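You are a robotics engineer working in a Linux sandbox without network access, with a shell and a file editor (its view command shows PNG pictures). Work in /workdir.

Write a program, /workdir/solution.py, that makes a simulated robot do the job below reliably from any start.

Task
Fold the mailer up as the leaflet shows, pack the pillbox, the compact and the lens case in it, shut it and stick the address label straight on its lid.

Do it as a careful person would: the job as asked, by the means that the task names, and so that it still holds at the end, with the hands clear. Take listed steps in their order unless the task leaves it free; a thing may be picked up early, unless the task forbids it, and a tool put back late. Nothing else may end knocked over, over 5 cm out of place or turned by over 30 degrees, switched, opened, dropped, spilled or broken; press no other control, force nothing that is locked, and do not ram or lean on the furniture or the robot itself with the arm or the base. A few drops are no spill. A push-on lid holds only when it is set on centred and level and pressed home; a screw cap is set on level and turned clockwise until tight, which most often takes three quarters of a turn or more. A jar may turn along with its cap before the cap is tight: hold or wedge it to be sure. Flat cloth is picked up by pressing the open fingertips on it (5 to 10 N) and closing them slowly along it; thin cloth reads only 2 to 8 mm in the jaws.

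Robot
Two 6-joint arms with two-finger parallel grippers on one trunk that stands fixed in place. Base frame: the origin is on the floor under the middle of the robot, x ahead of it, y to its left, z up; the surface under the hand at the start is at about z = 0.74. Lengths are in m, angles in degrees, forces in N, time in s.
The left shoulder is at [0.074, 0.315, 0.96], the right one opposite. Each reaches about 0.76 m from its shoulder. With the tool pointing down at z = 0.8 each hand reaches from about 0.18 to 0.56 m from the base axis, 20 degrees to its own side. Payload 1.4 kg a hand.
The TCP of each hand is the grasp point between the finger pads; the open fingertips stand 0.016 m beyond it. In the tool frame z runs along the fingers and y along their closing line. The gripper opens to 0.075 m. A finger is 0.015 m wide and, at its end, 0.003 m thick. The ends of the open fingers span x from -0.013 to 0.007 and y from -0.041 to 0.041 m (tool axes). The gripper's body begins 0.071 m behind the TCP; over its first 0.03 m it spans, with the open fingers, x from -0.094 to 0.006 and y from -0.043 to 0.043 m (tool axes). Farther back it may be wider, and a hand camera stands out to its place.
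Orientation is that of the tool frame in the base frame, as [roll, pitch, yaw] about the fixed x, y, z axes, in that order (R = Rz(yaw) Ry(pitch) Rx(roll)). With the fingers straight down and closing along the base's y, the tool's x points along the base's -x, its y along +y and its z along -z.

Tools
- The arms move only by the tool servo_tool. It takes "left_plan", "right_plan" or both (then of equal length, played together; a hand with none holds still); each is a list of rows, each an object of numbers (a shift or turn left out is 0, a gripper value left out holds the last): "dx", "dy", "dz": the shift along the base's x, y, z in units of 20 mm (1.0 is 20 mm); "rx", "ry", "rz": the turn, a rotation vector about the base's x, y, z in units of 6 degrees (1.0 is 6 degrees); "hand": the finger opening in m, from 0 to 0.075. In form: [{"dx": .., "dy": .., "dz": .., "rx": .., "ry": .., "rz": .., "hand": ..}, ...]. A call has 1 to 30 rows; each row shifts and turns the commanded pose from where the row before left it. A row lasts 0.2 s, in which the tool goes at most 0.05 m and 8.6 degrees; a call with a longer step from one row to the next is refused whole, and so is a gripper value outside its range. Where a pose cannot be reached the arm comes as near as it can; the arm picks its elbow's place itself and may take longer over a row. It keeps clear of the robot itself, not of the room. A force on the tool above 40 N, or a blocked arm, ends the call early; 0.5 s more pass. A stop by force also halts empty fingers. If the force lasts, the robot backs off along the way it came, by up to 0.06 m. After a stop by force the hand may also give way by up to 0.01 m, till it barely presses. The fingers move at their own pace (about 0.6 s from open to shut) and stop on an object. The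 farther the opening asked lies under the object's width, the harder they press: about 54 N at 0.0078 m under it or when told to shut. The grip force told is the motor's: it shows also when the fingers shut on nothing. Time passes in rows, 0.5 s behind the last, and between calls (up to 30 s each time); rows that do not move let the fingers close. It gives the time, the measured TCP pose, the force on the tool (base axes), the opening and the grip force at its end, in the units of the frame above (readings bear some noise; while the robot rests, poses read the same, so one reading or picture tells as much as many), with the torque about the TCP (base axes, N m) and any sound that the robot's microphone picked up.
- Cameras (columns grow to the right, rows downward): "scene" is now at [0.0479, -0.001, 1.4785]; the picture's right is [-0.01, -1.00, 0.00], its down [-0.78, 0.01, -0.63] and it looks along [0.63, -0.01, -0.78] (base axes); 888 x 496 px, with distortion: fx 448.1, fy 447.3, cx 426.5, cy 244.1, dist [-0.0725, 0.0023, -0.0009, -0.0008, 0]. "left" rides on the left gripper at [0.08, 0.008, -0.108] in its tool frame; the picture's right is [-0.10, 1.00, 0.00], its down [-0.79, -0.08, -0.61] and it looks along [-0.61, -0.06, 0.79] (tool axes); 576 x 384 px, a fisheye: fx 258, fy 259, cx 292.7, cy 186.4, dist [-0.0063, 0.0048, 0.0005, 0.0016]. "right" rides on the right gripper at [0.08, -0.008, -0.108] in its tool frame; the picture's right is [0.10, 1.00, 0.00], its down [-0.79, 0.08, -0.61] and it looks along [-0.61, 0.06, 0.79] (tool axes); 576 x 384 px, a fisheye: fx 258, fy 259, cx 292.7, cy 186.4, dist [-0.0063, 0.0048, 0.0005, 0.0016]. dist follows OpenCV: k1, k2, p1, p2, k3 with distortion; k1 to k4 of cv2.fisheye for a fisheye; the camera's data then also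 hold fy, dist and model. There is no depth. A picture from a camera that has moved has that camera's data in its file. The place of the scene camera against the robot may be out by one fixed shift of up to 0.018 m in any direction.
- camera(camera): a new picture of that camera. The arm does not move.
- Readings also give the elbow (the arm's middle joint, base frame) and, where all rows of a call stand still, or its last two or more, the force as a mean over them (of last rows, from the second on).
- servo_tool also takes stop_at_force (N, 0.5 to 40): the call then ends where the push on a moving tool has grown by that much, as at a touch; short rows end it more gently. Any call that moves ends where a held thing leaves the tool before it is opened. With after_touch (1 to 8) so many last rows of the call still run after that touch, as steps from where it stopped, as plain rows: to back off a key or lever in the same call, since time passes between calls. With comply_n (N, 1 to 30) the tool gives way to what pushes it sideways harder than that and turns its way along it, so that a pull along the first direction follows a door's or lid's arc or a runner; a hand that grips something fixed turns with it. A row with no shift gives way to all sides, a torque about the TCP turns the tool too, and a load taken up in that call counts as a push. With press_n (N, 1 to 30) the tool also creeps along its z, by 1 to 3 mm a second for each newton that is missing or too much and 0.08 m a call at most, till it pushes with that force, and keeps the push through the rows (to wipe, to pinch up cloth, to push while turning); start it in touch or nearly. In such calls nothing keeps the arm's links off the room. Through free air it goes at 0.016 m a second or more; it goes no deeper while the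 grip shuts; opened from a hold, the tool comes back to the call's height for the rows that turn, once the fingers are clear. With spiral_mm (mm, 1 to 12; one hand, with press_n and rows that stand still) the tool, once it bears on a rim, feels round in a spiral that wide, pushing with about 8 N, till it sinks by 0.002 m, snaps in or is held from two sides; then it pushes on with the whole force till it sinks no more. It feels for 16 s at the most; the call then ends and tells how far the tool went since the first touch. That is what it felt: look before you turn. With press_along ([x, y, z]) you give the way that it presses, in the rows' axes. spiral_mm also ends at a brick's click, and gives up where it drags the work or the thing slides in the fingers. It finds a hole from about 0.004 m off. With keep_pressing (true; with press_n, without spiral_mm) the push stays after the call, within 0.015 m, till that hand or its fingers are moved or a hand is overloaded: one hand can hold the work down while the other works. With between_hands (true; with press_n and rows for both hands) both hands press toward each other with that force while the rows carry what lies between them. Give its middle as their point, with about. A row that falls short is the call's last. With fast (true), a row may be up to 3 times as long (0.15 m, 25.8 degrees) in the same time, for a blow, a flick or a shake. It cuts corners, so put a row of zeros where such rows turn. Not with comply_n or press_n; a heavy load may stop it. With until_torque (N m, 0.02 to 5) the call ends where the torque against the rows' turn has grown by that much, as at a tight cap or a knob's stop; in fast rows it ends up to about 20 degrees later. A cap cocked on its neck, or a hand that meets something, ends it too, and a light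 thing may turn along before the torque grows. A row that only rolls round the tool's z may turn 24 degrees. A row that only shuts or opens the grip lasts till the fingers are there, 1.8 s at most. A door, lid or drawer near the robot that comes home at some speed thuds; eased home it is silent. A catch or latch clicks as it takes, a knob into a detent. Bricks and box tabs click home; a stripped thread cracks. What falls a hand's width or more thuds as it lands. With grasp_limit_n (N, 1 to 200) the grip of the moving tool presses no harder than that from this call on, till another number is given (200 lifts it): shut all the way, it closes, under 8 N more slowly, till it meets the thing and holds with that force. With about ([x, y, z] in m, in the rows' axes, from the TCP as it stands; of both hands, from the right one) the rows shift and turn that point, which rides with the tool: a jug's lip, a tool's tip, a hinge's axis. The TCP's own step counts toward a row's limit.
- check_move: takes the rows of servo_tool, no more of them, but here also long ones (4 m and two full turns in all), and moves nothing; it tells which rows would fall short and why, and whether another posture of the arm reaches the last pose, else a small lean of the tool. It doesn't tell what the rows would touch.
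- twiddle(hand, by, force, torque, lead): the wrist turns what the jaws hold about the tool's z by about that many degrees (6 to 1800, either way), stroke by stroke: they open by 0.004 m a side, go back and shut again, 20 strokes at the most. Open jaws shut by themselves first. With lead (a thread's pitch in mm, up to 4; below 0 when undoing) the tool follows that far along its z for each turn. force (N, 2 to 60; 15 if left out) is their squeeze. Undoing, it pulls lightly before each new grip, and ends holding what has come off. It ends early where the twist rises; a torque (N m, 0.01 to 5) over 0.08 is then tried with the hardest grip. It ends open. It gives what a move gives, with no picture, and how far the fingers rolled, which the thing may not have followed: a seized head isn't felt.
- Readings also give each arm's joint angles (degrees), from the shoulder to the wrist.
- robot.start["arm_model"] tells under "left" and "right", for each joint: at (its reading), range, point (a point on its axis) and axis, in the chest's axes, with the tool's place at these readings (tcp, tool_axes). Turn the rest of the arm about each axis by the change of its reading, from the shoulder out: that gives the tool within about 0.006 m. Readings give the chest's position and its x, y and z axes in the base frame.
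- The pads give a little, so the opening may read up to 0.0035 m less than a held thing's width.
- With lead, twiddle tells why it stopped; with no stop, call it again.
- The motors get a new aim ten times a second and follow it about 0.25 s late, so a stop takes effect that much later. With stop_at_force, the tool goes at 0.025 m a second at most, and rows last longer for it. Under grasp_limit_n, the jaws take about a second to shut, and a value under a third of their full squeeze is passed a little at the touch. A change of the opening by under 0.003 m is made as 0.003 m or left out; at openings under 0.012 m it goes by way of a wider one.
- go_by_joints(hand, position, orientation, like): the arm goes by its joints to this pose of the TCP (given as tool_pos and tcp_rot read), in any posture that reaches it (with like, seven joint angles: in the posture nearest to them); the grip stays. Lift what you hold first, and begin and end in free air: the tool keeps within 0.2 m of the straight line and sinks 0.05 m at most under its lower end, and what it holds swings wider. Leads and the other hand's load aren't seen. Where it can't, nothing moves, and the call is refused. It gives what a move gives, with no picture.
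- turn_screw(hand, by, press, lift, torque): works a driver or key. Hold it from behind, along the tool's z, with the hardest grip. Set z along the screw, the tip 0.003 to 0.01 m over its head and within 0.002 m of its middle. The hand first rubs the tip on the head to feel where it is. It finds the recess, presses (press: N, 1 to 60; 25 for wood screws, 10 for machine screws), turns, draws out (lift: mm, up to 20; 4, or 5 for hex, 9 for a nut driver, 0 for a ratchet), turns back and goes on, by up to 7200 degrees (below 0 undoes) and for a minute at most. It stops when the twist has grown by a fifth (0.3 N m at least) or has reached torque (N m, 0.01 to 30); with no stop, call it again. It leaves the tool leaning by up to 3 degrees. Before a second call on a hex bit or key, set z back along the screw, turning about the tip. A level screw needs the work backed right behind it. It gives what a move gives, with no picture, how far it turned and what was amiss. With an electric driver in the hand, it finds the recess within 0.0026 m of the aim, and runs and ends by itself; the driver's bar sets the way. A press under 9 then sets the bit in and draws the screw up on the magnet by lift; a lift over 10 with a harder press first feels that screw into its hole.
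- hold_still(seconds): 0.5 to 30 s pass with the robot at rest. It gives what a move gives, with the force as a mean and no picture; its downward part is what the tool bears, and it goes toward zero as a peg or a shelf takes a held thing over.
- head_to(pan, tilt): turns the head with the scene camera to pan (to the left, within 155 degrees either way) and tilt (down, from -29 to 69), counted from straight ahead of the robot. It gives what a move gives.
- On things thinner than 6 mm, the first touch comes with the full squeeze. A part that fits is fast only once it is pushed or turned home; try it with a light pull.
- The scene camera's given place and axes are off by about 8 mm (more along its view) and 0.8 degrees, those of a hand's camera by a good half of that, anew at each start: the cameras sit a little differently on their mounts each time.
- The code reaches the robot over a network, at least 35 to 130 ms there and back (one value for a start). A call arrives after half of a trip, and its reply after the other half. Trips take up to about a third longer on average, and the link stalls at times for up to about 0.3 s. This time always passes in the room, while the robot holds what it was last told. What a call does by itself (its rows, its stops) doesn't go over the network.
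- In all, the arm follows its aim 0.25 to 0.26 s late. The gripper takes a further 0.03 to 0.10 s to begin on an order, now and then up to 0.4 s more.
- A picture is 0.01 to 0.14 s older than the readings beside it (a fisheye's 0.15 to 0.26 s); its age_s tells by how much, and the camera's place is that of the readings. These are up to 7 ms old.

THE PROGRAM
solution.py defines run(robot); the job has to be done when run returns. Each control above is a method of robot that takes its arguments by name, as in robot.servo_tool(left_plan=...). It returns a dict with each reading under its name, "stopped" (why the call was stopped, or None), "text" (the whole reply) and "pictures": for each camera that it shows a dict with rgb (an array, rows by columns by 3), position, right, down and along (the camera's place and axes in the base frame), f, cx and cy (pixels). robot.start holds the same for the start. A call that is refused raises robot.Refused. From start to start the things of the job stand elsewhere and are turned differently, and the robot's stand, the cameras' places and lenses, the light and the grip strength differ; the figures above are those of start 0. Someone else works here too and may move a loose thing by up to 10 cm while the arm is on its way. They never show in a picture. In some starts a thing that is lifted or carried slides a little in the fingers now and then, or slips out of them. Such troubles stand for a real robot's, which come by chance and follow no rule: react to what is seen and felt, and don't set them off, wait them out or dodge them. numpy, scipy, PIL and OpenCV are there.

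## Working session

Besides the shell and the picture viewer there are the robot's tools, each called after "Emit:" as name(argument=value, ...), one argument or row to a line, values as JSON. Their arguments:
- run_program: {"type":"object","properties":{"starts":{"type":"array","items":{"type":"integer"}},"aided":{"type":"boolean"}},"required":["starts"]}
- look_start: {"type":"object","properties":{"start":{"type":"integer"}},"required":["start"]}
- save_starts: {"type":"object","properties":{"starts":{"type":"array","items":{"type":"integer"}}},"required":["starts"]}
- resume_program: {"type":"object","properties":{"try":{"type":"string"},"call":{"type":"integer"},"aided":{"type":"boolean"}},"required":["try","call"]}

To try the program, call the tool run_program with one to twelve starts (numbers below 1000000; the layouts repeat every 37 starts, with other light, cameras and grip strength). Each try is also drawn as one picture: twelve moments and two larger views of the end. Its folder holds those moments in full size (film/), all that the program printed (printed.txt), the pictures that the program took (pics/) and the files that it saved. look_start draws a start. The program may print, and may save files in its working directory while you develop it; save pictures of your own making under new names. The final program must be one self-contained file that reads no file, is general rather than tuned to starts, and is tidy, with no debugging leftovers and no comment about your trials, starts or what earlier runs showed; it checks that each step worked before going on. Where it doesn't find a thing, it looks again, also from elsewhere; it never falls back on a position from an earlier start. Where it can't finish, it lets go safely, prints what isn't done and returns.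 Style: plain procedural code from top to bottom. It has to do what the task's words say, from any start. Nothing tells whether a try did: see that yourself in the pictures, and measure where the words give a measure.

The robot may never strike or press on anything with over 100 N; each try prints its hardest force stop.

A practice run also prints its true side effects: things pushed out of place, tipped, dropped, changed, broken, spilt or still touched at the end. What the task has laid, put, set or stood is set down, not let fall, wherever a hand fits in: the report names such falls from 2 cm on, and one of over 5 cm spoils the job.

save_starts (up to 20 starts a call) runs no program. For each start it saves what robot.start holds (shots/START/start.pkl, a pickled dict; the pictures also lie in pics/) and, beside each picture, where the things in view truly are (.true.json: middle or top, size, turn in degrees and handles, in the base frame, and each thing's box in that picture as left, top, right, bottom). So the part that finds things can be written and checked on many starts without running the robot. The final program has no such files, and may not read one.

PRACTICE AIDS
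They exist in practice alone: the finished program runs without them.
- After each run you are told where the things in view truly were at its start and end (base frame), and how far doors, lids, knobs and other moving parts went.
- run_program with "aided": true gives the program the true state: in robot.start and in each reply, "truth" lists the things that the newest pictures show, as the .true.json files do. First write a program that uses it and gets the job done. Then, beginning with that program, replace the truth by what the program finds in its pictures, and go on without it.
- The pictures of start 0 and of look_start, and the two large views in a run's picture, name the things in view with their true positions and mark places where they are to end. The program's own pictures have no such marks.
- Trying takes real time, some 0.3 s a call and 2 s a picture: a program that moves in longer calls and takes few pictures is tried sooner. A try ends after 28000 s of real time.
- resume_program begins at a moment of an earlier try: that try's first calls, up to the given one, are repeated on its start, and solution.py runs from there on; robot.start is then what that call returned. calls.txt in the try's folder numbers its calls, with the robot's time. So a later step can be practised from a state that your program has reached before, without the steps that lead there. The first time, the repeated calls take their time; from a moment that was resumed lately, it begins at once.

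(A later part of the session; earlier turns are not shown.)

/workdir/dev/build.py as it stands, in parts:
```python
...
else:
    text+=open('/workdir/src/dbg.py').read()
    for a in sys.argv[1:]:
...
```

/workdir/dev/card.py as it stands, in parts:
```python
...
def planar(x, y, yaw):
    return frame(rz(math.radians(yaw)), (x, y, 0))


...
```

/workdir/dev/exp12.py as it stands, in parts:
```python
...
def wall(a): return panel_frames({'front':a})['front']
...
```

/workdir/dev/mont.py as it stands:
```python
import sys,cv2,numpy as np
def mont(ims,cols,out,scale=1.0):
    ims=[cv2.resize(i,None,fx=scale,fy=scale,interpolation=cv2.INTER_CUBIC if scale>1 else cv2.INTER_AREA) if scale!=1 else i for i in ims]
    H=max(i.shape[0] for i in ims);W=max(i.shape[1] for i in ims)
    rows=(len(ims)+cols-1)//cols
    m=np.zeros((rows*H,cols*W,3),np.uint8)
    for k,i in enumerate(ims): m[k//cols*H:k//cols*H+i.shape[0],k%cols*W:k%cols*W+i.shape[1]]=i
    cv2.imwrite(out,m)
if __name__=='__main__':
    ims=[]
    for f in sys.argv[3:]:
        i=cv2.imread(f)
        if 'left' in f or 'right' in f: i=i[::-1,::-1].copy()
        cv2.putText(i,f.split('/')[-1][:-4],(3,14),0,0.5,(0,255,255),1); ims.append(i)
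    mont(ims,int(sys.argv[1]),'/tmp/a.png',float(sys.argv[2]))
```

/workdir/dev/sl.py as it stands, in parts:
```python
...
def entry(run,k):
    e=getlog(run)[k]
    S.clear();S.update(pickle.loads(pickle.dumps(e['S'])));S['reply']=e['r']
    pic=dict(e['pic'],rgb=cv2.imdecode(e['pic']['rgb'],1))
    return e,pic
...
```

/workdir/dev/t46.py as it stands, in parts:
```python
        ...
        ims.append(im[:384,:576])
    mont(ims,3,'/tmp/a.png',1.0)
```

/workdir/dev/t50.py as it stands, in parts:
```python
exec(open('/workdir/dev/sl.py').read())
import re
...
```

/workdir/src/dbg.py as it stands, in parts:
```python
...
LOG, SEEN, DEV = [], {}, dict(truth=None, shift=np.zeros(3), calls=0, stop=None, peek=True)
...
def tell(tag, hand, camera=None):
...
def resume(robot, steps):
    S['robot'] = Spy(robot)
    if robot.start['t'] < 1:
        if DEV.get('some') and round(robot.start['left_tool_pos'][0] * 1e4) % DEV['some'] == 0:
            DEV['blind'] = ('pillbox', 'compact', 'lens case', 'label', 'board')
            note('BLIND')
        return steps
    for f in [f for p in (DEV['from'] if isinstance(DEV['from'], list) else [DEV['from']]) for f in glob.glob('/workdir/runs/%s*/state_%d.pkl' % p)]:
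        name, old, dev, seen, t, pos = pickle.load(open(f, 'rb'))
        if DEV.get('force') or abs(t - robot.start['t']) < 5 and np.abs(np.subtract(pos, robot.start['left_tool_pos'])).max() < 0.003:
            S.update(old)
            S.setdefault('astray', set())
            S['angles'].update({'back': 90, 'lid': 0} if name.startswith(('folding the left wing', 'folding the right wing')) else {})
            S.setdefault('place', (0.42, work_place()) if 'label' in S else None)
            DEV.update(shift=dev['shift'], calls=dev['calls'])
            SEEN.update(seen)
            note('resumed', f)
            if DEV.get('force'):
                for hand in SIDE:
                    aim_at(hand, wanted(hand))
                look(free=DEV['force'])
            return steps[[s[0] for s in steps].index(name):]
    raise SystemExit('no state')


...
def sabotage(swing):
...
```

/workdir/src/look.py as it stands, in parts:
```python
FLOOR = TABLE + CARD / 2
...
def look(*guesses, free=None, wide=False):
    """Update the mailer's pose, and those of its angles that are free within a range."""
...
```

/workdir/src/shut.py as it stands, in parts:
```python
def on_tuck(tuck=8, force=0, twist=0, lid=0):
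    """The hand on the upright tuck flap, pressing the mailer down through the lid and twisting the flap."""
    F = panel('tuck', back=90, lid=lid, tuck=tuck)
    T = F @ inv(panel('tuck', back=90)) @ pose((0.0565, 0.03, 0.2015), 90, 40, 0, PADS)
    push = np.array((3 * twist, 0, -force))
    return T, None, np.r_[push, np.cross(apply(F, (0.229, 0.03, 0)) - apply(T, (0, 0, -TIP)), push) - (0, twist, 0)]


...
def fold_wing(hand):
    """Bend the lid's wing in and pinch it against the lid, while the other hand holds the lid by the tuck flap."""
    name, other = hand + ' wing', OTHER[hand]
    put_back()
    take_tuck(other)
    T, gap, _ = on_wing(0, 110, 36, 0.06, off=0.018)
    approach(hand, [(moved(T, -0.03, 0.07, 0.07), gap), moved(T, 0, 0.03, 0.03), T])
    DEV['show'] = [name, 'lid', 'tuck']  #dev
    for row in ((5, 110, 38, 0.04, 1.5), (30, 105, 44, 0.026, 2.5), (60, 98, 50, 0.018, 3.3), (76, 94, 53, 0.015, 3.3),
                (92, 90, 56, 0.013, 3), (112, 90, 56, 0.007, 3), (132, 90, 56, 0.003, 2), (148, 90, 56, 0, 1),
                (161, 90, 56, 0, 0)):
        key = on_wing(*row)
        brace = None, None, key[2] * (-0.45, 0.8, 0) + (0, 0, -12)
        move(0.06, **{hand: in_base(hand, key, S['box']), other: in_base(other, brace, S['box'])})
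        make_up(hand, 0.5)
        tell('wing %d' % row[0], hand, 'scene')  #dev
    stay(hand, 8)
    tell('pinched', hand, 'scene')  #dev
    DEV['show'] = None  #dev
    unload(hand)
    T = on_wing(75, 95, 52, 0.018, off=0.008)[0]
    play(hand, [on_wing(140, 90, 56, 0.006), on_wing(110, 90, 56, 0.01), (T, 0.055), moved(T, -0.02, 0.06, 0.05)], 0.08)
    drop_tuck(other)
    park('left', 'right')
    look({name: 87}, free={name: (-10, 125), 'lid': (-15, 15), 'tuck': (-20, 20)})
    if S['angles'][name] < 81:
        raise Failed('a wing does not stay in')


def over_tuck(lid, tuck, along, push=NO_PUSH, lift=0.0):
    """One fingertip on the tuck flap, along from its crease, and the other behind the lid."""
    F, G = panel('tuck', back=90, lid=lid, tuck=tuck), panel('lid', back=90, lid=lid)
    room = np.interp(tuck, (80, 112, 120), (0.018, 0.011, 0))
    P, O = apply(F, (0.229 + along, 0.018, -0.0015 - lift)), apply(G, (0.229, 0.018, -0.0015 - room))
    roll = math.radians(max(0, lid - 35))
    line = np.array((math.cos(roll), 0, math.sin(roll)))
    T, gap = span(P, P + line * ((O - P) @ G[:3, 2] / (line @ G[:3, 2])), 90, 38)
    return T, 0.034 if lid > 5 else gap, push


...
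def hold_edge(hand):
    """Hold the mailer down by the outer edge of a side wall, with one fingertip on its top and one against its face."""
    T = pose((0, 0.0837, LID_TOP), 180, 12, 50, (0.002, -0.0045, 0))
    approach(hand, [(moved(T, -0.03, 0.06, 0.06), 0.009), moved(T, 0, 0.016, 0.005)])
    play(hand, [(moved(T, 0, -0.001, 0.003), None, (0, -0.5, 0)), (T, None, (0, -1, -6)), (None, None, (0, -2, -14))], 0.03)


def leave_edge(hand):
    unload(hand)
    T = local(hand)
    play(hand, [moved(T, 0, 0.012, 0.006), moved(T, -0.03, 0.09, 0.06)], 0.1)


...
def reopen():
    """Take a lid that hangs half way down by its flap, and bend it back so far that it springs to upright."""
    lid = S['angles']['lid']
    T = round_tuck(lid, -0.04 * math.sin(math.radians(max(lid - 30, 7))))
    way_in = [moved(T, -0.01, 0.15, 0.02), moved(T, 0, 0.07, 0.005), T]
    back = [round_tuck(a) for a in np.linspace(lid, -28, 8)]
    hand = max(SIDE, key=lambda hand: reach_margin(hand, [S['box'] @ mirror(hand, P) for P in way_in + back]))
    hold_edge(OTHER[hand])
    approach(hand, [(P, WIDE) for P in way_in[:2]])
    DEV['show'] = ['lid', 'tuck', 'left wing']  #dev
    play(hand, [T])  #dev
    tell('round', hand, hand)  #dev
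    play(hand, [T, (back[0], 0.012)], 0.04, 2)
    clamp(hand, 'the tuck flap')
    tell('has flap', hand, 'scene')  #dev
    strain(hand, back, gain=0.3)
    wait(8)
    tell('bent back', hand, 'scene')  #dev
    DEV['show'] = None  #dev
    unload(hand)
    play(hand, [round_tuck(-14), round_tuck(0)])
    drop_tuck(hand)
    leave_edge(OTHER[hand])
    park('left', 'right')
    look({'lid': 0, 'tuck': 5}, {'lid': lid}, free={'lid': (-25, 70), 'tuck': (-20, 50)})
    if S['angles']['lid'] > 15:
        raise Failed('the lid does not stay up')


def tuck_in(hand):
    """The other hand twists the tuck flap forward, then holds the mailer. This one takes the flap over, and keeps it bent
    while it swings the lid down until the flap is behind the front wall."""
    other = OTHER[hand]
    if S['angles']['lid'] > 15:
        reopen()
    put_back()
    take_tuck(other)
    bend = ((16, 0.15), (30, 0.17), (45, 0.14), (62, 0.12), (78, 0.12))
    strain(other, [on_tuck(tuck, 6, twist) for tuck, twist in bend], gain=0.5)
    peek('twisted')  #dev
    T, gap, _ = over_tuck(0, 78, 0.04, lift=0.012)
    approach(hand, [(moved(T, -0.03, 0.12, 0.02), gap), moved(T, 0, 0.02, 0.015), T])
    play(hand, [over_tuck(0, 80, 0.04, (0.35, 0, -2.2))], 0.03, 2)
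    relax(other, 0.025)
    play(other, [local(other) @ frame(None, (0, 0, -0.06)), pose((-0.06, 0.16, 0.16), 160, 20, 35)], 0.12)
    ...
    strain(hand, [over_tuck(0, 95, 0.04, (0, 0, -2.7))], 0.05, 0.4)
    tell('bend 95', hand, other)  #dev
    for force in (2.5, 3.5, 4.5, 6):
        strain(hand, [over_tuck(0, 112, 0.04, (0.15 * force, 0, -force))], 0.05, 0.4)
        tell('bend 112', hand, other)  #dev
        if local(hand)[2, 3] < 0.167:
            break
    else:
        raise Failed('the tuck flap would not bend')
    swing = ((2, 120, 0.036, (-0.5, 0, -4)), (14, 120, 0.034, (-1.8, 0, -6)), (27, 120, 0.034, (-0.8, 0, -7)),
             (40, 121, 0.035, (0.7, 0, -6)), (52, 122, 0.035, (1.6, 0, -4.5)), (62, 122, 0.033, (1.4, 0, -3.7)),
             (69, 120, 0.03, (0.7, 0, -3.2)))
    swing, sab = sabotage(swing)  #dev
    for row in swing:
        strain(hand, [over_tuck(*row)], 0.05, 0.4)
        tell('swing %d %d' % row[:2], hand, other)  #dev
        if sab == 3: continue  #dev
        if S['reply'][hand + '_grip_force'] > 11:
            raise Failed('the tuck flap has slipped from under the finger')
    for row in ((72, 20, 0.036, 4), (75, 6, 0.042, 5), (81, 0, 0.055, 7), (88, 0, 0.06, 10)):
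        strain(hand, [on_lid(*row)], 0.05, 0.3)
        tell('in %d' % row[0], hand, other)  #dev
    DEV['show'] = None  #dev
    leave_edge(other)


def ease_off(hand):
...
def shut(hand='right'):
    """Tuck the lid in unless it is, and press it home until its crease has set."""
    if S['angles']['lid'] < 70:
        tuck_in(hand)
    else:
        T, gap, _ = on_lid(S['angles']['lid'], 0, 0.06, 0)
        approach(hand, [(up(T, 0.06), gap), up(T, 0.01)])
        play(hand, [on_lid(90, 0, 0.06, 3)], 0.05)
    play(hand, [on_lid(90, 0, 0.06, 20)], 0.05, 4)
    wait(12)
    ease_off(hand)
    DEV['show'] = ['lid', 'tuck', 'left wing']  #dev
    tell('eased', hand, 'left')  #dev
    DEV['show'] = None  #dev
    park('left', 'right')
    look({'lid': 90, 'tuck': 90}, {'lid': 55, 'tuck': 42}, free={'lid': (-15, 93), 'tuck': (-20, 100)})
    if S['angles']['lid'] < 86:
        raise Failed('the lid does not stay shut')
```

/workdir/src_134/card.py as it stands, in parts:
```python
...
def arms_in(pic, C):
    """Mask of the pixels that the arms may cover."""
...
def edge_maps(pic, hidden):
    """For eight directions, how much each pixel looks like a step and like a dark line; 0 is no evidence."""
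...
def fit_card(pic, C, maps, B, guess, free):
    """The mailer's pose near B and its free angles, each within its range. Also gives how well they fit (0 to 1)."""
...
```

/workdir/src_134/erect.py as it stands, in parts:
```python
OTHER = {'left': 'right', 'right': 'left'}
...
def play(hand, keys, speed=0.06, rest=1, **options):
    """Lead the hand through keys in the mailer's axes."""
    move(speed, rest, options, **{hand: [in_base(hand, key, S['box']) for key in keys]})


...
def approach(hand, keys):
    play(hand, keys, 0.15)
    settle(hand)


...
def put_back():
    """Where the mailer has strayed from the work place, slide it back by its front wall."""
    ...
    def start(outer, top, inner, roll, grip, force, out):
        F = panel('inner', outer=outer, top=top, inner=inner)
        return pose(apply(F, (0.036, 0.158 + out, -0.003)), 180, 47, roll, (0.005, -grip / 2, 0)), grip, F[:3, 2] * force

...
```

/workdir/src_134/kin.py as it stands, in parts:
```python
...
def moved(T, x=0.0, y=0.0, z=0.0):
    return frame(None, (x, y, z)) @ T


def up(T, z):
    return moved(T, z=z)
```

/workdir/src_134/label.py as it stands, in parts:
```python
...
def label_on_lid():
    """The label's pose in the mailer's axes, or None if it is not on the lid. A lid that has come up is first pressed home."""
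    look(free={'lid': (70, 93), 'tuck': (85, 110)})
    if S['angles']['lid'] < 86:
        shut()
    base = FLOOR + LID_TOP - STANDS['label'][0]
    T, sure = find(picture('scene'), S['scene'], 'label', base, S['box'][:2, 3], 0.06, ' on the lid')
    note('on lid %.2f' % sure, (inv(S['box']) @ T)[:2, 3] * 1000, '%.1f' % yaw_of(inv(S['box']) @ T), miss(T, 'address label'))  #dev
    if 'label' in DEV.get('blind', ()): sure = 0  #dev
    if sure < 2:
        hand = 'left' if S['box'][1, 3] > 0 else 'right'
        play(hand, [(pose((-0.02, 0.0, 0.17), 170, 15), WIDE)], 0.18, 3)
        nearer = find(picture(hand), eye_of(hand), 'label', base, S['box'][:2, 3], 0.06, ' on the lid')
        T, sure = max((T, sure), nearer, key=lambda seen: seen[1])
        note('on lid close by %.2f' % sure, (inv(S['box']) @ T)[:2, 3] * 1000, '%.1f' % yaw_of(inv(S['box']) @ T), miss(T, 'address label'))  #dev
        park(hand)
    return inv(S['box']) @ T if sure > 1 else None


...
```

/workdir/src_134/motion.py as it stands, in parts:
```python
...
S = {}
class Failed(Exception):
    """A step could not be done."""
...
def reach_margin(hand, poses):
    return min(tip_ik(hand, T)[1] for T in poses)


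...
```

```bash
cd /workdir && grep -h ">>.* \(swing\|in [0-9]\|bend\|eased\|handed\|edge\)" runs/098_start140/log.txt | sed -E 's/ rot \[[^]]*\]//' | cut -c1-200; echo;  grep -h ">>.* \(swing\|in [0-9]\|bend\|eased\)" runs/135_start2/log.txt | sed -E 's/ rot \[[^]]*\]//' | cut -c1-200; echo; grep -h ">>.* \(swing\|in [0-9]\|bend\|eased\)" runs/135_start1/log.txt | sed -E 's/ rot \[[^]]*\]//' | cut -c1-200; echo; for n in 1225 1226 1227 1228 1229 1230; do python3 - <<E
L=[l.split() for l in open('runs/134_start$n/calls.txt') if l[0].isdigit()]
k=[i for i,l in enumerate(L) if l[3]=='hold_still' and float(l[1])-float(L[i-1][1])>12][0]
print($n,' '.join('%s%.1f'%(l[3][0],float(l[1])-float(p[1])) for p,l in zip(L[k-25:k],L[k-24:k+1])))
E
done
```

```text
701/1186 >> 134 handed right at [ 36.2 -16.1 178.5] off [-3.6 -2.  -6.7] Fz 2.8 g 0.0594 0.0 [1.1, 46.2, 94.9]
707/1193 >> 135 edge left at [ 0.  88.9 56.7] off [-2.   2.  -4.6] Fz 16.4 g 0.0088 5.0 [1.1, 46.2, 94.9]
709/1195 >> 136 bend 95 right at [ 38.1 -14.5 177.5] off [-2.7 -0.4  4.2] Fz 6.9 g 0.0563 0.0 [-0.6, 46.2, 94.9]
711/1196 >> 137 bend 112 right at [ 39.8 -16.6 148.4] off [ -4.1  -2.6 -13.5] Fz 3.6 g 0.0504 0.1 [0.4, 46.1, 94.9]
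713/1197 >> 138 swing 2 120 right at [ 38.6 -17.6 151.8] off [ 0.5 -3.6 -5.9] Fz 4.2 g 0.0363 18.1 [0.7, 35.9, 94.9]
715/1198 >> 139 swing 14 122 right at [ 25.  -16.6 150.6] off [ 3.6 -2.5  1.7] Fz 5.9 g 0.0363 19.2 [7.1, 28.9, 94.9]
717/1200 >> 140 swing 27 122 right at [ 18.5 -15.7 148. ] off [13.  -1.6 12.7] Fz 10.2 g 0.0365 20.5 [11.2, 27.1, 94.9]
719/1202 >> 141 swing 40 123 right at [ 10.1 -13.9 143.9] off [16.6  0.2 25.3] Fz 12.1 g 0.0374 24.1 [17.0, 28.1, 94.9]
721/1203 >> 142 swing 52 124 right at [  4.5 -11.3 136.5] off [20.8  2.7 32.4] Fz 14.4 g 0.0381 27.7 [21.8, 41.4, 94.9]
723/1205 >> 143 swing 62 124 right at [ -7.5  -9.9 125. ] off [16.   4.1 32.6] Fz 15.3 g 0.0383 28.8 [35.0, 41.2, 94.9]
725/1207 >> 144 swing 69 122 right at [-12.5  -9.4 113.9] off [16.7  4.7 29.4] Fz 20.3 g 0.0385 30.2 [49.2, 40.0, 94.9]
727/1209 >> 145 in 72 right at [ -9.2  -8.  122.6] off [25.5  6.1 37.5] Fz 19.3 g 0.0394 26.3 [45.8, 23.3, 94.9]
729/1211 >> 146 in 75 right at [-71.1 -14.3  70.2] off [-31.9  -0.2 -15.2] Fz 3.3 g 0.0425 1.8 [88.7, -50.6, 94.9]
731/1213 >> 147 in 81 right at [-75.3 -15.2  71.6] off [-28.   -1.1  -8.1] Fz 8.5 g 0.0548 0.2 [89.3, -33.8, 94.9]
733/1214 >> 148 in 88 right at [-76.6 -16.3  71.2] off [-25.7  -2.2   0.9] Fz 21.4 g 0.0594 0.1 [89.4, -23.4, 94.9]

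695/1160 >> 140 bend 95 right at [ 39.6 -13.9 179.3] off [-5.   0.2  5.7] Fz 6.2 g 0.0563 0.8 [3.8, 81.7, 92.7]
697/1162 >> 141 bend 112 right at [ 40.  -14.5 169.1] off [-3.9 -0.4  7.1] Fz 6.3 g 0.0503 0.7 [2.4, 97.8, 92.7]
699/1163 >> 142 bend 112 right at [ 41.  -14.7 164.9] off [-2.9 -0.6  2.9] Fz 5.7 g 0.0503 0.9 [2.3, 104.6, 92.7]
701/1164 >> 143 swing 2 120 right at [ 34.5 -14.9 155.2] off [-3.6 -0.9 -2.5] Fz 5.9 g 0.0334 0.6 [4.4, 120.3, 92.7]
703/1165 >> 144 swing 14 120 right at [ 17.1 -15.6 144.3] off [-3.7 -1.6 -5.4] Fz 5.2 g 0.0338 2.2 [13.5, 123.3, 92.7]
705/1166 >> 145 swing 27 120 right at [  9.1 -15.4 132.8] off [ 4.3 -1.3 -3.2] Fz 5.3 g 0.0336 2.2 [21.6, 130.1, 92.7]
707/1168 >> 146 swing 40 121 right at [ 13.7 -13.4  97. ] off [14.2  0.6  9.5] Fz 12.3 g 0.0338 2.0 [33.5, 153.5, 92.7]
709/1170 >> 147 swing 52 122 right at [  7.5 -13.5  87.5] off [11.   0.5 12.6] Fz 6.2 g 0.0338 2.0 [45.3, 153.5, 92.7]
711/1172 >> 148 swing 62 122 right at [  3.7 -13.1  79.1] off [ 9.4  0.9 13.3] Fz 5.8 g 0.0338 2.8 [55.6, 153.8, 92.7]
713/1174 >> 149 swing 69 120 right at [  4.7 -11.5  71. ] off [13.8  2.5 10.6] Fz 13.9 g 0.0343 5.6 [68.9, 154.5, 92.7]
715/1176 >> 150 in 72 right at [-20.5 -15.4  86.7] off [14.2 -1.3  1.5] Fz -1.6 g 0.0358 5.2 [49.5, 151.0, 92.7]
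717/1178 >> 151 in 75 right at [-21.6 -16.   92.4] off [17.5 -2.   7. ] Fz 11.2 g 0.0421 9.0 [42.0, 145.3, 92.7]
719/1179 >> 152 in 81 right at [-29.5 -14.7  87.7] off [17.9 -0.7  8. ] Fz 12.9 g 0.0559 6.1 [48.5, 133.1, 92.7]
721/1180 >> 153 in 88 right at [-33.7 -17.   81.5] off [17.2 -2.9 11.2] Fz 21.6 g 0.0624 12.8 [54.0, 128.1, 92.7]
730/1206 >> 154 eased right at [-49.3 -10.7 155.8] off [1.7 3.4 8.2] Fz -5.5 g 0.06 0.0 [44.7, 91.2, 92.7]

725/1181 >> 144 bend 95 right at [ 34.4 -16.7 171.5] off [-10.2  -2.6  -2.1] Fz 7.7 g 0.0563 0.3 [5.8, 91.4, 94.7]
727/1182 >> 145 bend 112 right at [ 35.9 -16.4 162.7] off [-8.  -2.4  0.7] Fz 5.9 g 0.0505 0.9 [4.6, 106.8, 94.7]
729/1183 >> 146 swing 2 120 right at [ 34.2 -15.9 154.8] off [-3.9 -1.8 -2.9] Fz 5.5 g 0.0336 1.5 [4.0, 122.7, 94.7]
731/1185 >> 147 swing 14 120 right at [ 19.6 -16.1 147.9] off [-1.2 -2.  -1.9] Fz 5.1 g 0.0339 2.1 [11.9, 122.4, 94.7]
733/1186 >> 148 swing 27 120 right at [ 10.  -16.2 134.6] off [ 5.2 -2.1 -1.3] Fz 6.4 g 0.0336 2.1 [21.0, 129.9, 94.7]
735/1188 >> 149 swing 40 121 right at [ -0.1 -15.7 122.8] off [ 7.2 -1.6  3.7] Fz 4.4 g 0.0339 2.4 [32.1, 132.9, 94.7]
737/1189 >> 150 swing 52 87 right at [-12.3 -16.2 131.8] off [10.5 -2.1  5.8] Fz 0.2 g 0.0339 1.8 [31.0, 122.6, 94.7]
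739/1191 >> 151 swing 62 87 right at [-25.1 -15.6 119.3] off [ 7.5 -1.6  6.8] Fz 0.2 g 0.0339 2.0 [42.2, 120.4, 94.7]
741/1192 >> 152 swing 69 85 right at [-39.2 -14.8 100.9] off [-0.7 -0.8 -2.4] Fz 8.1 g 0.0339 2.6 [57.3, 113.3, 94.7]
743/1195 >> 153 in 72 right at [-45.6 -10.9  75. ] off [-10.9   3.2 -10.1] Fz 2.2 g 0.0371 0.6 [78.8, 99.0, 94.7]
745/1197 >> 154 in 75 right at [-45.8 -12.3  79.3] off [-6.6  1.8 -6.1] Fz 1.2 g 0.0432 0.5 [78.3, 99.3, 94.7]
747/1198 >> 155 in 81 right at [-49.  -13.8  72.3] off [-1.7  0.3 -7.3] Fz 2.1 g 0.0548 0.4 [84.8, 94.6, 94.7]
749/1199 >> 156 in 88 right at [-52.9 -16.3  64.4] off [-2.  -2.2 -5.9] Fz 8.2 g 0.06 0.2 [91.2, 88.4, 94.7]
756/1222 >> 157 eased right at [-50.6 -12.9 151.3] off [0.4 1.1 3.7] Fz -5.5 g 0.06 0.1 [91.5, 88.1, None]

1225 s1.4 s5.3 c0.1 s3.2 s1.0 s1.0 s1.0 s1.0 s2.0 s1.1 s1.2 s1.0 s1.1 s1.4 s1.4 s1.8 s1.6 s1.4 s2.5 s1.8 s1.4 s1.0 s2.3 s1.6 h12.6
1226 c0.1 s3.1 s1.0 s0.9 s1.0 s0.9 s1.8 s1.1 s1.1 s1.1 s1.1 s1.4 s1.3 s1.2 s1.1 s1.8 s1.5 s1.3 s1.8 s1.7 s1.4 s0.9 s2.2 s1.7 h12.6
1227 s5.6 c0.0 s3.1 s1.0 s0.9 s1.0 s0.9 s1.8 s1.1 s1.2 s0.9 s1.0 s1.6 s1.4 s1.4 s1.9 s1.5 s1.4 s2.2 s1.8 s1.3 s1.0 s2.1 s1.8 h12.5
1228 s1.0 s1.5 s1.4 s1.4 s5.7 c0.1 s3.1 s1.9 s1.2 s1.1 s1.0 s1.0 s1.1 s1.4 s1.4 s1.7 s1.6 s1.4 s1.7 s1.8 s1.4 s1.1 s2.1 s1.8 h12.6
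1229 s5.8 c0.2 s3.5 s1.0 s1.1 s1.0 s1.1 s2.0 s1.2 s1.3 s1.0 s1.1 s1.2 s1.5 s1.4 s1.8 s1.7 s1.4 s2.4 s1.8 s1.5 s1.2 s2.2 s1.9 h12.6
1230 s1.3 s1.4 s5.5 c0.1 s3.3 s1.0 s0.9 s1.0 s1.9 s1.2 s1.1 s1.0 s1.9 s1.3 s1.4 s1.7 s1.6 s1.3 s2.3 s1.8 s1.3 s1.0 s2.3 s1.8 h12.5
```

```bash
cd /workdir && cat > /tmp/v.py <<'E'
exec(open('/workdir/dev/sl.py').read())
ims=[]
for run,k in (('091_start123',153),('091_start132',144),('098_start140',151),('083_start54',135),('135_start0',159),('135_start2',157),('135_start5',-1),('135_start8',-1),('135_start9',-1)):
    try: e,pic=entry(run,k)
    except Exception as x: print(run,x); continue
    C=S['scene']; maps=edge_maps(pic,arms_in(pic,C)); out=[]
    for t in (-10,15,40,65,90):
        B,A,q=fit_card(pic,C,maps,S['box'],{**S['angles'],'tuck':t},{'lid':(15,70),'tuck':(t-12,t+12)})
        out.append('%.0f/%.0f %.3f'%(A['lid'],A['tuck'],q))
    print(run,[t['now'] for t in e['truth'] if t['name'] in('mailer lid','mailer tuck flap')],' | '.join(out))
    ims.append(cv2.resize(pic['rgb'][170:350,330:560],None,fx=1.5,fy=1.5)[...,::-1].copy())
mont(ims,5,'/tmp/a.png',1.0)
for box in ((0.42,-0.05,0),(0.42,0,0),(0.42,0.07,0)):
  B=up(planar(*box),FLOOR); out=[]
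  for lid,t in ((0,45),(0,60),(0,75),(0,90),(10,45),(15,60),(15,75)):
        T=on_tuck(t,lid=lid)[0]
        out.append('%d/%d: '%(lid,t)+' '.join('%5.2f'%reach_margin('left',[B@P]) for P in (moved(T,-0.03,0.15,0.02),moved(T,0,0.07,0.015),T)))
  print(box,' | '.join(out))
for lid,t in ((20,70),(35,91),(45,91),(45,122)):
    T,g,_=over_tuck(lid,t,0.035); print(lid,t,T[:3,3]*1000,g)
E
python3 /tmp/v.py; grep -n "def span" -A10 src/*.py; grep -n "def fit_card" -A32 src/card.py
```

```text
091_start123 [Errno 2] No such file or directory: '/workdir/runs/091_start123/log.pkl'
091_start132 [Errno 2] No such file or directory: '/workdir/runs/091_start132/log.pkl'
098_start140 [Errno 2] No such file or directory: '/workdir/runs/098_start140/log.pkl'
083_start54 [Errno 2] No such file or directory: '/workdir/runs/083_start54/log.pkl'
135_start0 [91.4] 58/-11 0.363 | 48/16 0.391 | 40/47 0.408 | 36/75 0.479 | 35/94 0.476
135_start2 [] 64/-11 0.506 | 56/15 0.511 | 50/38 0.479 | 46/77 0.534 | 46/93 0.586
135_start5 [90.4] 62/-9 0.449 | 52/15 0.463 | 46/41 0.442 | 44/58 0.501 | 43/93 0.523
135_start8 [91.6, 26.8] 51/-11 0.319 | 42/15 0.338 | 27/43 0.343 | 28/70 0.474 | 28/98 0.446
135_start9 [90.9, 42.2] 62/-9 0.445 | 53/16 0.467 | 46/43 0.445 | 44/59 0.478 | 43/93 0.508
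(0.42, -0.05, 0) 0/45:  0.65  0.84  0.97 | 0/60:  0.37  0.60  0.75 | 0/75:  0.17  0.43  0.44 | 0/90: -0.37 -0.14 -0.05 | 10/45:  0.40  0.61  0.76 | 15/60:  0.07  0.34  0.39 | 15/75: -0.54 -0.24 -0.12
(0.42, 0, 0) 0/45:  0.62  0.76  0.85 | 0/60:  0.34  0.50  0.62 | 0/75:  0.12  0.32  0.37 | 0/90: -0.45 -0.24 -0.17 | 10/45:  0.37  0.52  0.62 | 15/60:  0.01  0.22  0.31 | 15/75: -0.68 -0.36 -0.26
(0.42, 0.07, 0) 0/45:  0.36  0.63  0.73 | 0/60:  0.38  0.43  0.47 | 0/75:  0.13  0.23  0.31 | 0/90: -0.46 -0.34 -0.32 | 10/45:  0.36  0.45  0.48 | 15/60:  0.02  0.12  0.21 | 15/75: -0.69 -0.50 -0.45
20 70 [ 11.7  14.1 170.5] 0.034
35 91 [ -3.7  14.1 136.4] 0.034
45 91 [-15.5  14.1 124.8] 0.034
45 122 [-11.6  14.1 113.1] 0.034
src/erect.py:394:def span(P, Q, heading, pitch):
src/erect.py-395-    """The pose and the opening that put the fingertips at P (the tool's -y) and Q."""
src/erect.py-396-    y, x = unit(Q - P), pose((0, 0, 0), heading)[:3, 0]
src/erect.py-397-    x = unit(x - y * (x @ y))
src/erect.py-398-    R = np.c_[x, y, np.cross(x, y)] @ ry(-math.radians(pitch))
src/erect.py-399-    return frame(R, (P + Q) / 2 - R @ (0.005, 0, 0)), np.linalg.norm(Q - P)
src/erect.py-400-
src/erect.py-401-
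src/erect.py-402-def on_ear(wall, grip=0.0, force=0, ear=90):
src/erect.py-403-    return pose(apply(panel('back_ear', back=wall, back_ear=ear), (0.0825, 0.119, 0)), 180, wall - 55), grip, (0, 0, -force)
src/erect.py-404-
119:def fit_card(pic, C, maps, B, guess, free):
120-    """The mailer's pose near B and its free angles, each within its range. Also gives how well they fit (0 to 1)."""
121-    angles = dict(guess)
122-
123-    def edges():
124-        return card_edges(angles, apply(inv(B), C[:3, 3]))
125-
126-    def scan(name, values):
127-        scores = []
128-        for angles[name] in values:
129-            scores.append(evidence(pic, maps, inv(C) @ B, edges()).sum() - 0.02 * abs(angles[name] - guess.get(name, 0)))
130-        angles[name] = float(values[np.argmax(scores)])
131-
132-    B = place_card(pic, C, maps, B, [e[::2] for e in edges()], 0.016, 0.002, np.arange(-7, 7.1, 1))
133-    for size in (1, 1, 0.5, 0.2) if len(free) > 1 else (1, 0.5, 0.2):
134-        for name in sorted(free, key=NAMES.index):
135-            low, high = free[name]
136-            near = np.clip(angles.get(name, 0) + size * np.arange(-5, 5.1), low, high)
137-            scan(name, np.arange(low, high + 1, 1.5) if size == 1 else near)
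138-        B = place_card(pic, C, maps, B, edges(), 0.004 * size, 0.001 * size, np.arange(-3, 4) * 0.5 * size)
139-    found = evidence(pic, maps, inv(C) @ B, edges())[0]
140-    return B, angles, found.sum() / (np.count_nonzero(found) + 40) / 0.33
```

View /tmp/a.png

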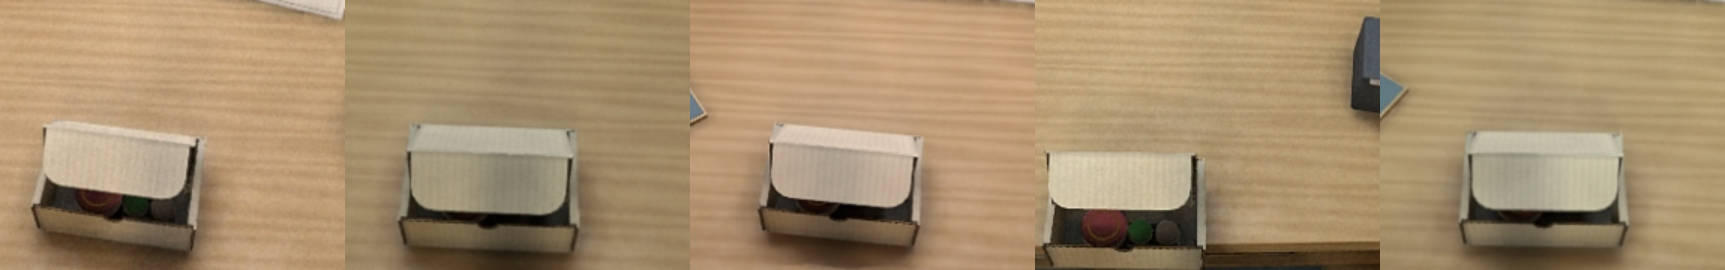

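```bash
cd /workdir && ls runs/091_start123 runs/098_start140 | head -20; cat > /tmp/v.py <<'E'
exec(open('/workdir/dev/sl.py').read())
from PIL import Image
e,pic=entry('135_start1225',-1)
f=sorted(glob.glob('runs/134_start1225/pics/*scene.png'))[-1]
pic['rgb']=np.array(Image.open(f).convert('RGB'))
C=S['scene']; maps=edge_maps(pic,arms_in(pic,C)); out=[]
B0=up(planar(0.461+e['shift'][0],-0.051+e['shift'][1],10),FLOOR)
for t in (-10,15,40,65,90):
    B,A,q=fit_card(pic,C,maps,B0,{**S['angles'],'lid':55,'tuck':t},{'lid':(15,70),'tuck':(t-12,t+12)})
    out.append('%.0f/%.0f %.3f'%(A['lid'],A['tuck'],q))
print(' | '.join(out))
for g in ((90,90),(55,42),(58,-12),(0,0),(2,75)):
    B,A,q=fit_card(pic,C,maps,B0,{**S['angles'],'lid':g[0],'tuck':g[1]},{'lid':(-15,93),'tuck':(-20,100)})
    print(g,'%.0f/%.0f %.3f'%(A['lid'],A['tuck'],q))
E
python3 /tmp/v.py; ls runs/135_start1225/state* runs/135_start2/state* runs/135_start8/state* | tr '\n' ' '; grep -n "TROUBLE\|look" runs/135_start8/log.txt | tail -12 | head -4
```

```text
runs/091_start123:
calls.txt
film.png
log.txt
printed.txt
solution.py
state_1.pkl
state_166.pkl
state_187.pkl
state_224.pkl
state_259.pkl
state_298.pkl
state_346.pkl
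state_410.pkl
state_462.pkl
state_495.pkl
state_51.pkl
state_527.pkl
state_55.pkl
state_559.pkl
56/-11 0.361 | 48/18 0.403 | 64/51 0.444 | 64/74 0.454 | 65/102 0.480
(90, 90) 64/79 0.452
(55, 42) 64/79 0.451
(58, -12) 58/-14 0.452
(0, 0) 52/3 0.421
(2, 75) 66/100 0.451
runs/135_start1225/state_1.pkl runs/135_start1225/state_165.pkl runs/135_start1225/state_186.pkl runs/135_start1225/state_225.pkl runs/135_start1225/state_250.pkl runs/135_start1225/state_299.pkl runs/135_start1225/state_348.pkl runs/135_start1225/state_410.pkl runs/135_start1225/state_469.pkl runs/135_start1225/state_49.pkl runs/135_start1225/state_505.pkl runs/135_start1225/state_53.pkl runs/135_start1225/state_538.pkl runs/135_start1225/state_573.pkl runs/135_start1225/state_617.pkl runs/135_start1225/state_661.pkl runs/135_start1225/state_731.pkl runs/135_start1225/state_74.pkl runs/135_start2/state_1.pkl runs/135_start2/state_162.pkl runs/135_start2/state_182.pkl runs/135_start2/state_221.pkl runs/135_start2/state_259.pkl runs/135_start2/state_307.pkl runs/135_start2/state_355.pkl runs/135_start2/state_413.pkl runs/135_start2/state_472.pkl runs/135_start2/state_49.pkl runs/135_start2/state_506.pkl runs/135_start2/state_53.pkl runs/135_start2/state_541.pkl runs/135_start2/state_575.pkl runs/135_start2/state_616.pkl runs/135_start2/state_658.pkl runs/135_start2/state_74.pkl runs/135_start8/state_1.pkl runs/135_start8/state_146.pkl runs/135_start8/state_168.pkl runs/135_start8/state_207.pkl runs/135_start8/state_244.pkl runs/135_start8/state_294.pkl runs/135_start8/state_340.pkl runs/135_start8/state_394.pkl runs/135_start8/state_454.pkl runs/135_start8/state_485.pkl runs/135_start8/state_51.pkl runs/135_start8/state_520.pkl runs/135_start8/state_55.pkl runs/135_start8/state_556.pkl runs/135_start8/state_600.pkl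 runs/135_start8/state_643.pkl runs/135_start8/state_66.pkl 221:653/1110 look 132 q 0.36 err [-0.2  1.9] -0
225:670/1140 look 135 q 0.45 err [2.8 1.1] -1 lid=3(3) tuck=72(76)
248:717/1204 look 152 q 0.45 0.18 err [0.2 2.6] -1 lid=34(33) tuck=94(92)
249:717/1204 TROUBLE the lid does not stay shut
```

```bash
cd /workdir && python3 - <<'E'
s=open('src/shut.py').read()
s=s.replace("return T, 0.034 if lid > 5 else gap, push","return T, 0.034 if lid > 5 and tuck >= 120 else gap, push")
s=s.replace("""    lid = S['angles']['lid']
    T = round_tuck""","""    lid = min(S['angles']['lid'], 59)
    T = round_tuck""")
s=s.replace('''def tuck_in(hand):
    """The other hand twists the tuck flap forward, then holds the mailer. This one takes the flap over, and keeps it bent
    while it swings the lid down until the flap is behind the front wall."""
    other = OTHER[hand]
    if S['angles']['lid'] > 15:
        reopen()
    put_back()
''','''def bend_tuck(hand):
    """The other hand twists the upright lid's tuck flap forward, then holds the mailer. This one takes the flap over."""
    other = OTHER[hand]
    put_back()
''')
s=s.replace('''        raise Failed('the tuck flap would not bend')
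''','''        raise Failed('the tuck flap would not bend')


def catch_tuck(hand, lid):
    """Put the fingers over a slanting lid whose tuck flap stays bent by itself, while the other hand holds the mailer."""
    hold_edge(OTHER[hand])
    T, gap, _ = over_tuck(lid, 88, 0.036, lift=0.012)
    approach(hand, [(moved(T, -0.02, 0.12, 0.05), gap), moved(T, 0, 0.02, 0.02), T])
    DEV['show'] = ['lid', 'tuck', 'left wing']  #dev
    tell('over', hand, OTHER[hand])  #dev
    play(hand, [over_tuck(lid, 92, 0.036), over_tuck(lid, 112, 0.036, (0.5, 0, -1))], 0.04)
    tell('caught', hand, OTHER[hand])  #dev


def tuck_in(hand):
    """Keep the tuck flap bent while the lid swings down, until the flap is behind the front wall."""
    other = OTHER[hand]  #dev
''')
s=s.replace('''    swing, sab = sabotage(swing)  #dev
''','''    lid = S['angles']['lid']
    if 15 < lid < 51 and S['angles']['tuck'] > 65:
        catch_tuck(hand, lid)
        swing = [(*row[:3], np.divide(row[3], 2)) for row in swing if row[0] > lid]
    else:
        if lid > 15:
            reopen()
        bend_tuck(hand)
    swing, sab = sabotage(swing)  #dev
''')
s=s.replace("""    DEV['show'] = None  #dev
    leave_edge(other)""","""    DEV['show'] = None  #dev
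    leave_edge(OTHER[hand])""")
s=s.replace("if S['angles']['lid'] < 70:","if S['angles']['lid'] < 73:")
open('src/shut.py','w').write(s)
s=open('src/label.py').read()
s=s.replace("look(free={'lid': (70, 93), 'tuck': (85, 110)})","look(free={'lid': (73, 93), 'tuck': (85, 110)})")
open('src/label.py','w').write(s)
s=open('src/dbg.py').read()
s=s.replace("""        return steps
    for f in""","""        return steps
    if 'pick' in DEV:
        DEV['from'] = min(DEV['pick'], key=lambda p: abs(p[0] - robot.start['t']))[1]
    for f in""")
s=s.replace("look(free=DEV['force'])","look(DEV.get('guess', {}), free=DEV['force'])")
open('src/dbg.py','w').write(s)
E
sed -n '/^def round_tuck/,/^def ease_off/p' src/shut.py | grep -v '#dev$'; grep "^746 " runs/135_start2/calls.txt
python3 dev/build.py "DEV['stop']='sticking the label on'" "DEV['pick']=[(1234.6,('135_start1225',661)),(1228,('135_start2',658))]" "DEV['force']={'lid': (-15, 93), 'tuck': (-20, 100)}" "DEV['guess']={'lid':55,'tuck':42}"
```

```text
def round_tuck(lid, aside=0.0):
    """The hand far down over the tuck flap of a slanting lid, and leaning with it as far as it well can."""
    T = on_tuck(np.clip(lid + 8, 20, 45) - lid, lid=lid)[0]
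    return T @ frame(None, (0, aside, 0.015))


def reopen():
    """Take a lid that hangs half way down by its flap, and bend it back so far that it springs to upright."""
    lid = min(S['angles']['lid'], 59)
    T = round_tuck(lid, -0.04 * math.sin(math.radians(max(lid - 30, 7))))
    way_in = [moved(T, -0.01, 0.15, 0.02), moved(T, 0, 0.07, 0.005), T]
    back = [round_tuck(a) for a in np.linspace(lid, -28, 8)]
    hand = max(SIDE, key=lambda hand: reach_margin(hand, [S['box'] @ mirror(hand, P) for P in way_in + back]))
    hold_edge(OTHER[hand])
    approach(hand, [(P, WIDE) for P in way_in[:2]])
    play(hand, [T, (back[0], 0.012)], 0.04, 2)
    clamp(hand, 'the tuck flap')
    strain(hand, back, gain=0.3)
    wait(8)
    unload(hand)
    play(hand, [round_tuck(-14), round_tuck(0)])
    drop_tuck(hand)
    leave_edge(OTHER[hand])
    park('left', 'right')
    look({'lid': 0, 'tuck': 5}, {'lid': lid}, free={'lid': (-25, 70), 'tuck': (-20, 50)})
    if S['angles']['lid'] > 15:
        raise Failed('the lid does not stay up')


def bend_tuck(hand):
    """The other hand twists the upright lid's tuck flap forward, then holds the mailer. This one takes the flap over."""
    other = OTHER[hand]
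    put_back()
    take_tuck(other)
    bend = ((16, 0.15), (30, 0.17), (45, 0.14), (62, 0.12), (78, 0.12))
    strain(other, [on_tuck(tuck, 6, twist) for tuck, twist in bend], gain=0.5)
    T, gap, _ = over_tuck(0, 78, 0.04, lift=0.012)
    approach(hand, [(moved(T, -0.03, 0.12, 0.02), gap), moved(T, 0, 0.02, 0.015), T])
    play(hand, [over_tuck(0, 80, 0.04, (0.35, 0, -2.2))], 0.03, 2)
    relax(other, 0.025)
    play(other, [local(other) @ frame(None, (0, 0, -0.06)), pose((-0.06, 0.16, 0.16), 160, 20, 35)], 0.12)
    with contextlib.suppress(Failed):
        look({'lid': 3, 'tuck': 74}, free={'lid': (-3, 10), 'tuck': (50, 85)})
    hold_edge(other)
    strain(hand, [over_tuck(0, 95, 0.04, (0, 0, -2.7))], 0.05, 0.4)
    for force in (2.5, 3.5, 4.5, 6):
        strain(hand, [over_tuck(0, 112, 0.04, (0.15 * force, 0, -force))], 0.05, 0.4)
        if local(hand)[2, 3] < 0.167:
            break
    else:
        raise Failed('the tuck flap would not bend')


def catch_tuck(hand, lid):
    """Put the fingers over a slanting lid whose tuck flap stays bent by itself, while the other hand holds the mailer."""
    hold_edge(OTHER[hand])
    T, gap, _ = over_tuck(lid, 88, 0.036, lift=0.012)
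    approach(hand, [(moved(T, -0.02, 0.12, 0.05), gap), moved(T, 0, 0.02, 0.02), T])
    play(hand, [over_tuck(lid, 92, 0.036), over_tuck(lid, 112, 0.036, (0.5, 0, -1))], 0.04)


def tuck_in(hand):
    """Keep the tuck flap bent while the lid swings down, until the flap is behind the front wall."""
    swing = ((2, 120, 0.036, (-0.5, 0, -4)), (14, 120, 0.034, (-1.8, 0, -6)), (27, 120, 0.034, (-0.8, 0, -7)),
             (40, 121, 0.035, (0.7, 0, -6)), (52, 122, 0.035, (1.6, 0, -4.5)), (62, 122, 0.033, (1.4, 0, -3.7)),
             (69, 120, 0.03, (0.7, 0, -3.2)))
    lid = S['angles']['lid']
    if 15 < lid < 51 and S['angles']['tuck'] > 65:
        catch_tuck(hand, lid)
        swing = [(*row[:3], np.divide(row[3], 2)) for row in swing if row[0] > lid]
    else:
        if lid > 15:
            reopen()
        bend_tuck(hand)
    for row in swing:
        strain(hand, [over_tuck(*row)], 0.05, 0.4)
        if S['reply'][hand + '_grip_force'] > 11:
            raise Failed('the tuck flap has slipped from under the finger')
    for row in ((72, 20, 0.036, 4), (75, 6, 0.042, 5), (81, 0, 0.055, 7), (88, 0, 0.06, 10)):
        strain(hand, [on_lid(*row)], 0.05, 0.3)
    leave_edge(OTHER[hand])


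def ease_off(hand):
746 1228.4 s camera
2457 lines
```

Emit:
resume_program(
  try="134_start1225",
  call=668,
  aided=true,
)

```text
start 1225: the program ran to its end; ended at 1828 s after 370 calls; force stops 0; side effects: none; picture: runs/136_start1225/film.png
truly, at the start (base frame, m): mailer middle [0.459, -0.221, 0.741], turned -63.0 degrees; pillbox middle [0.509, 0.158, 0.759], turned 139.0 degrees; mailer inside top [0.463, -0.219, 0.743], turned -63.0 degrees; compact middle [0.561, 0.219, 0.758], turned 139.0 degrees; lens case middle [0.614, 0.279, 0.758], turned 139.0 degrees; address label middle [0.47, -0.498, 0.815], turned -108.0 degrees; mailer left front ear middle [0.332, -0.163, 0.741], turned to -0.0 degrees (shut 90.0, open 0.0); mailer left outer wall middle [0.404, -0.114, 0.741], turned to -0.0 degrees (shut 90.0, open 0.0); mailer left wall top middle [0.388, -0.083, 0.741], turned to 0.0 degrees (shut 90.0, open 0.0); mailer left inner wall middle [0.372, -0.053, 0.741], turned to 0.0 degrees (shut 90.0, open 0.0); mailer front wall middle [0.382, -0.261, 0.741], turned to 0.0 degrees (shut 90.0, open 0.0); mailer left back ear middle [0.485, -0.083, 0.741], turned to 0.0 degrees (shut 90.0, open 0.0); mailer back wall middle [0.538, -0.18, 0.741], turned to -0.0 degrees (shut 90.0, open 0.0); mailer right front ear middle [0.433, -0.358, 0.741], turned to -0.0 degrees (shut 90.0, open 0.0); mailer right outer wall middle [0.515, -0.327, 0.741], turned to -0.0 degrees (shut 90.0, open 0.0); mailer left lid wing middle [0.568, -0.051, 0.741], turned to 0.0 degrees (shut 90.0, open 0.0)
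truly, at the end (base frame, m): mailer middle [0.493, -0.067, 0.741], turned -90.0 degrees; pillbox middle [0.531, -0.091, 0.752], turned 90.0 degrees; mailer inside top [0.497, -0.067, 0.743], turned -90.0 degrees; compact middle [0.487, -0.037, 0.751], turned 136.0 degrees; lens case middle [0.5, -0.113, 0.751], turned 91.0 degrees; address label middle [0.47, -0.498, 0.815], turned -108.0 degrees; label feeder middle [0.506, -0.51, 0.777], turned -108.0 degrees; mailer right lid wing middle [0.49, -0.144, 0.816], turned to 89.0 degrees (shut 90.0, open 0.0); mailer tuck flap middle [0.433, -0.066, 0.878], turned to 9.2 degrees (shut 90.0, open 0.0); mailer right wall top middle [0.493, -0.152, 0.805], turned to 86.2 degrees (shut 90.0, open 0.0); mailer right outer wall middle [0.493, -0.155, 0.773], turned to 89.6 degrees (shut 90.0, open 0.0); mailer right inner wall middle [0.493, -0.148, 0.774], turned to 93.2 degrees (shut 90.0, open 0.0); mailer lid middle [0.503, -0.067, 0.835], turned to 55.5 degrees (shut 90.0, open 0.0)
truly, parts that move: mailer left front ear turns from 90 (shut) to 0 (open) degrees: -0 at the start, -73.1 to 166.7 on the way, 90 at the end; mailer left outer wall turns from 90 (shut) to 0 (open) degrees: -0 at the start, -1.5 to 90.5 on the way, 89.6 at the end; mailer left wall top turns from 90 (shut) to 0 (open) degrees: 0 at the start, -3.1 to 88.5 on the way, 86.7 at the end; mailer left inner wall turns from 90 (shut) to 0 (open) degrees: 0 at the start, -0.1 to 134 on the way, 92.6 at the end; mailer front wall turns from 90 (shut) to 0 (open) degrees: 0 at the start, -38.5 to 159.6 on the way, 90.2 at the end; mailer left back ear turns from 90 (shut) to 0 (open) degrees: 0 at the start, 0 to 158.2 on the way, 90 at the end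; mailer back wall turns from 90 (shut) to 0 (open) degrees: -0 at the start, -0 to 117 on the way, 90.4 at the end; mailer right front ear turns from 90 (shut) to 0 (open) degrees: -0 at the start, -73.1 to 172 on the way, 89.5 at the end
Stopped at shutting the lid: the lid does not stay shut.
Not done: shutting the lid, sticking the label on.
```

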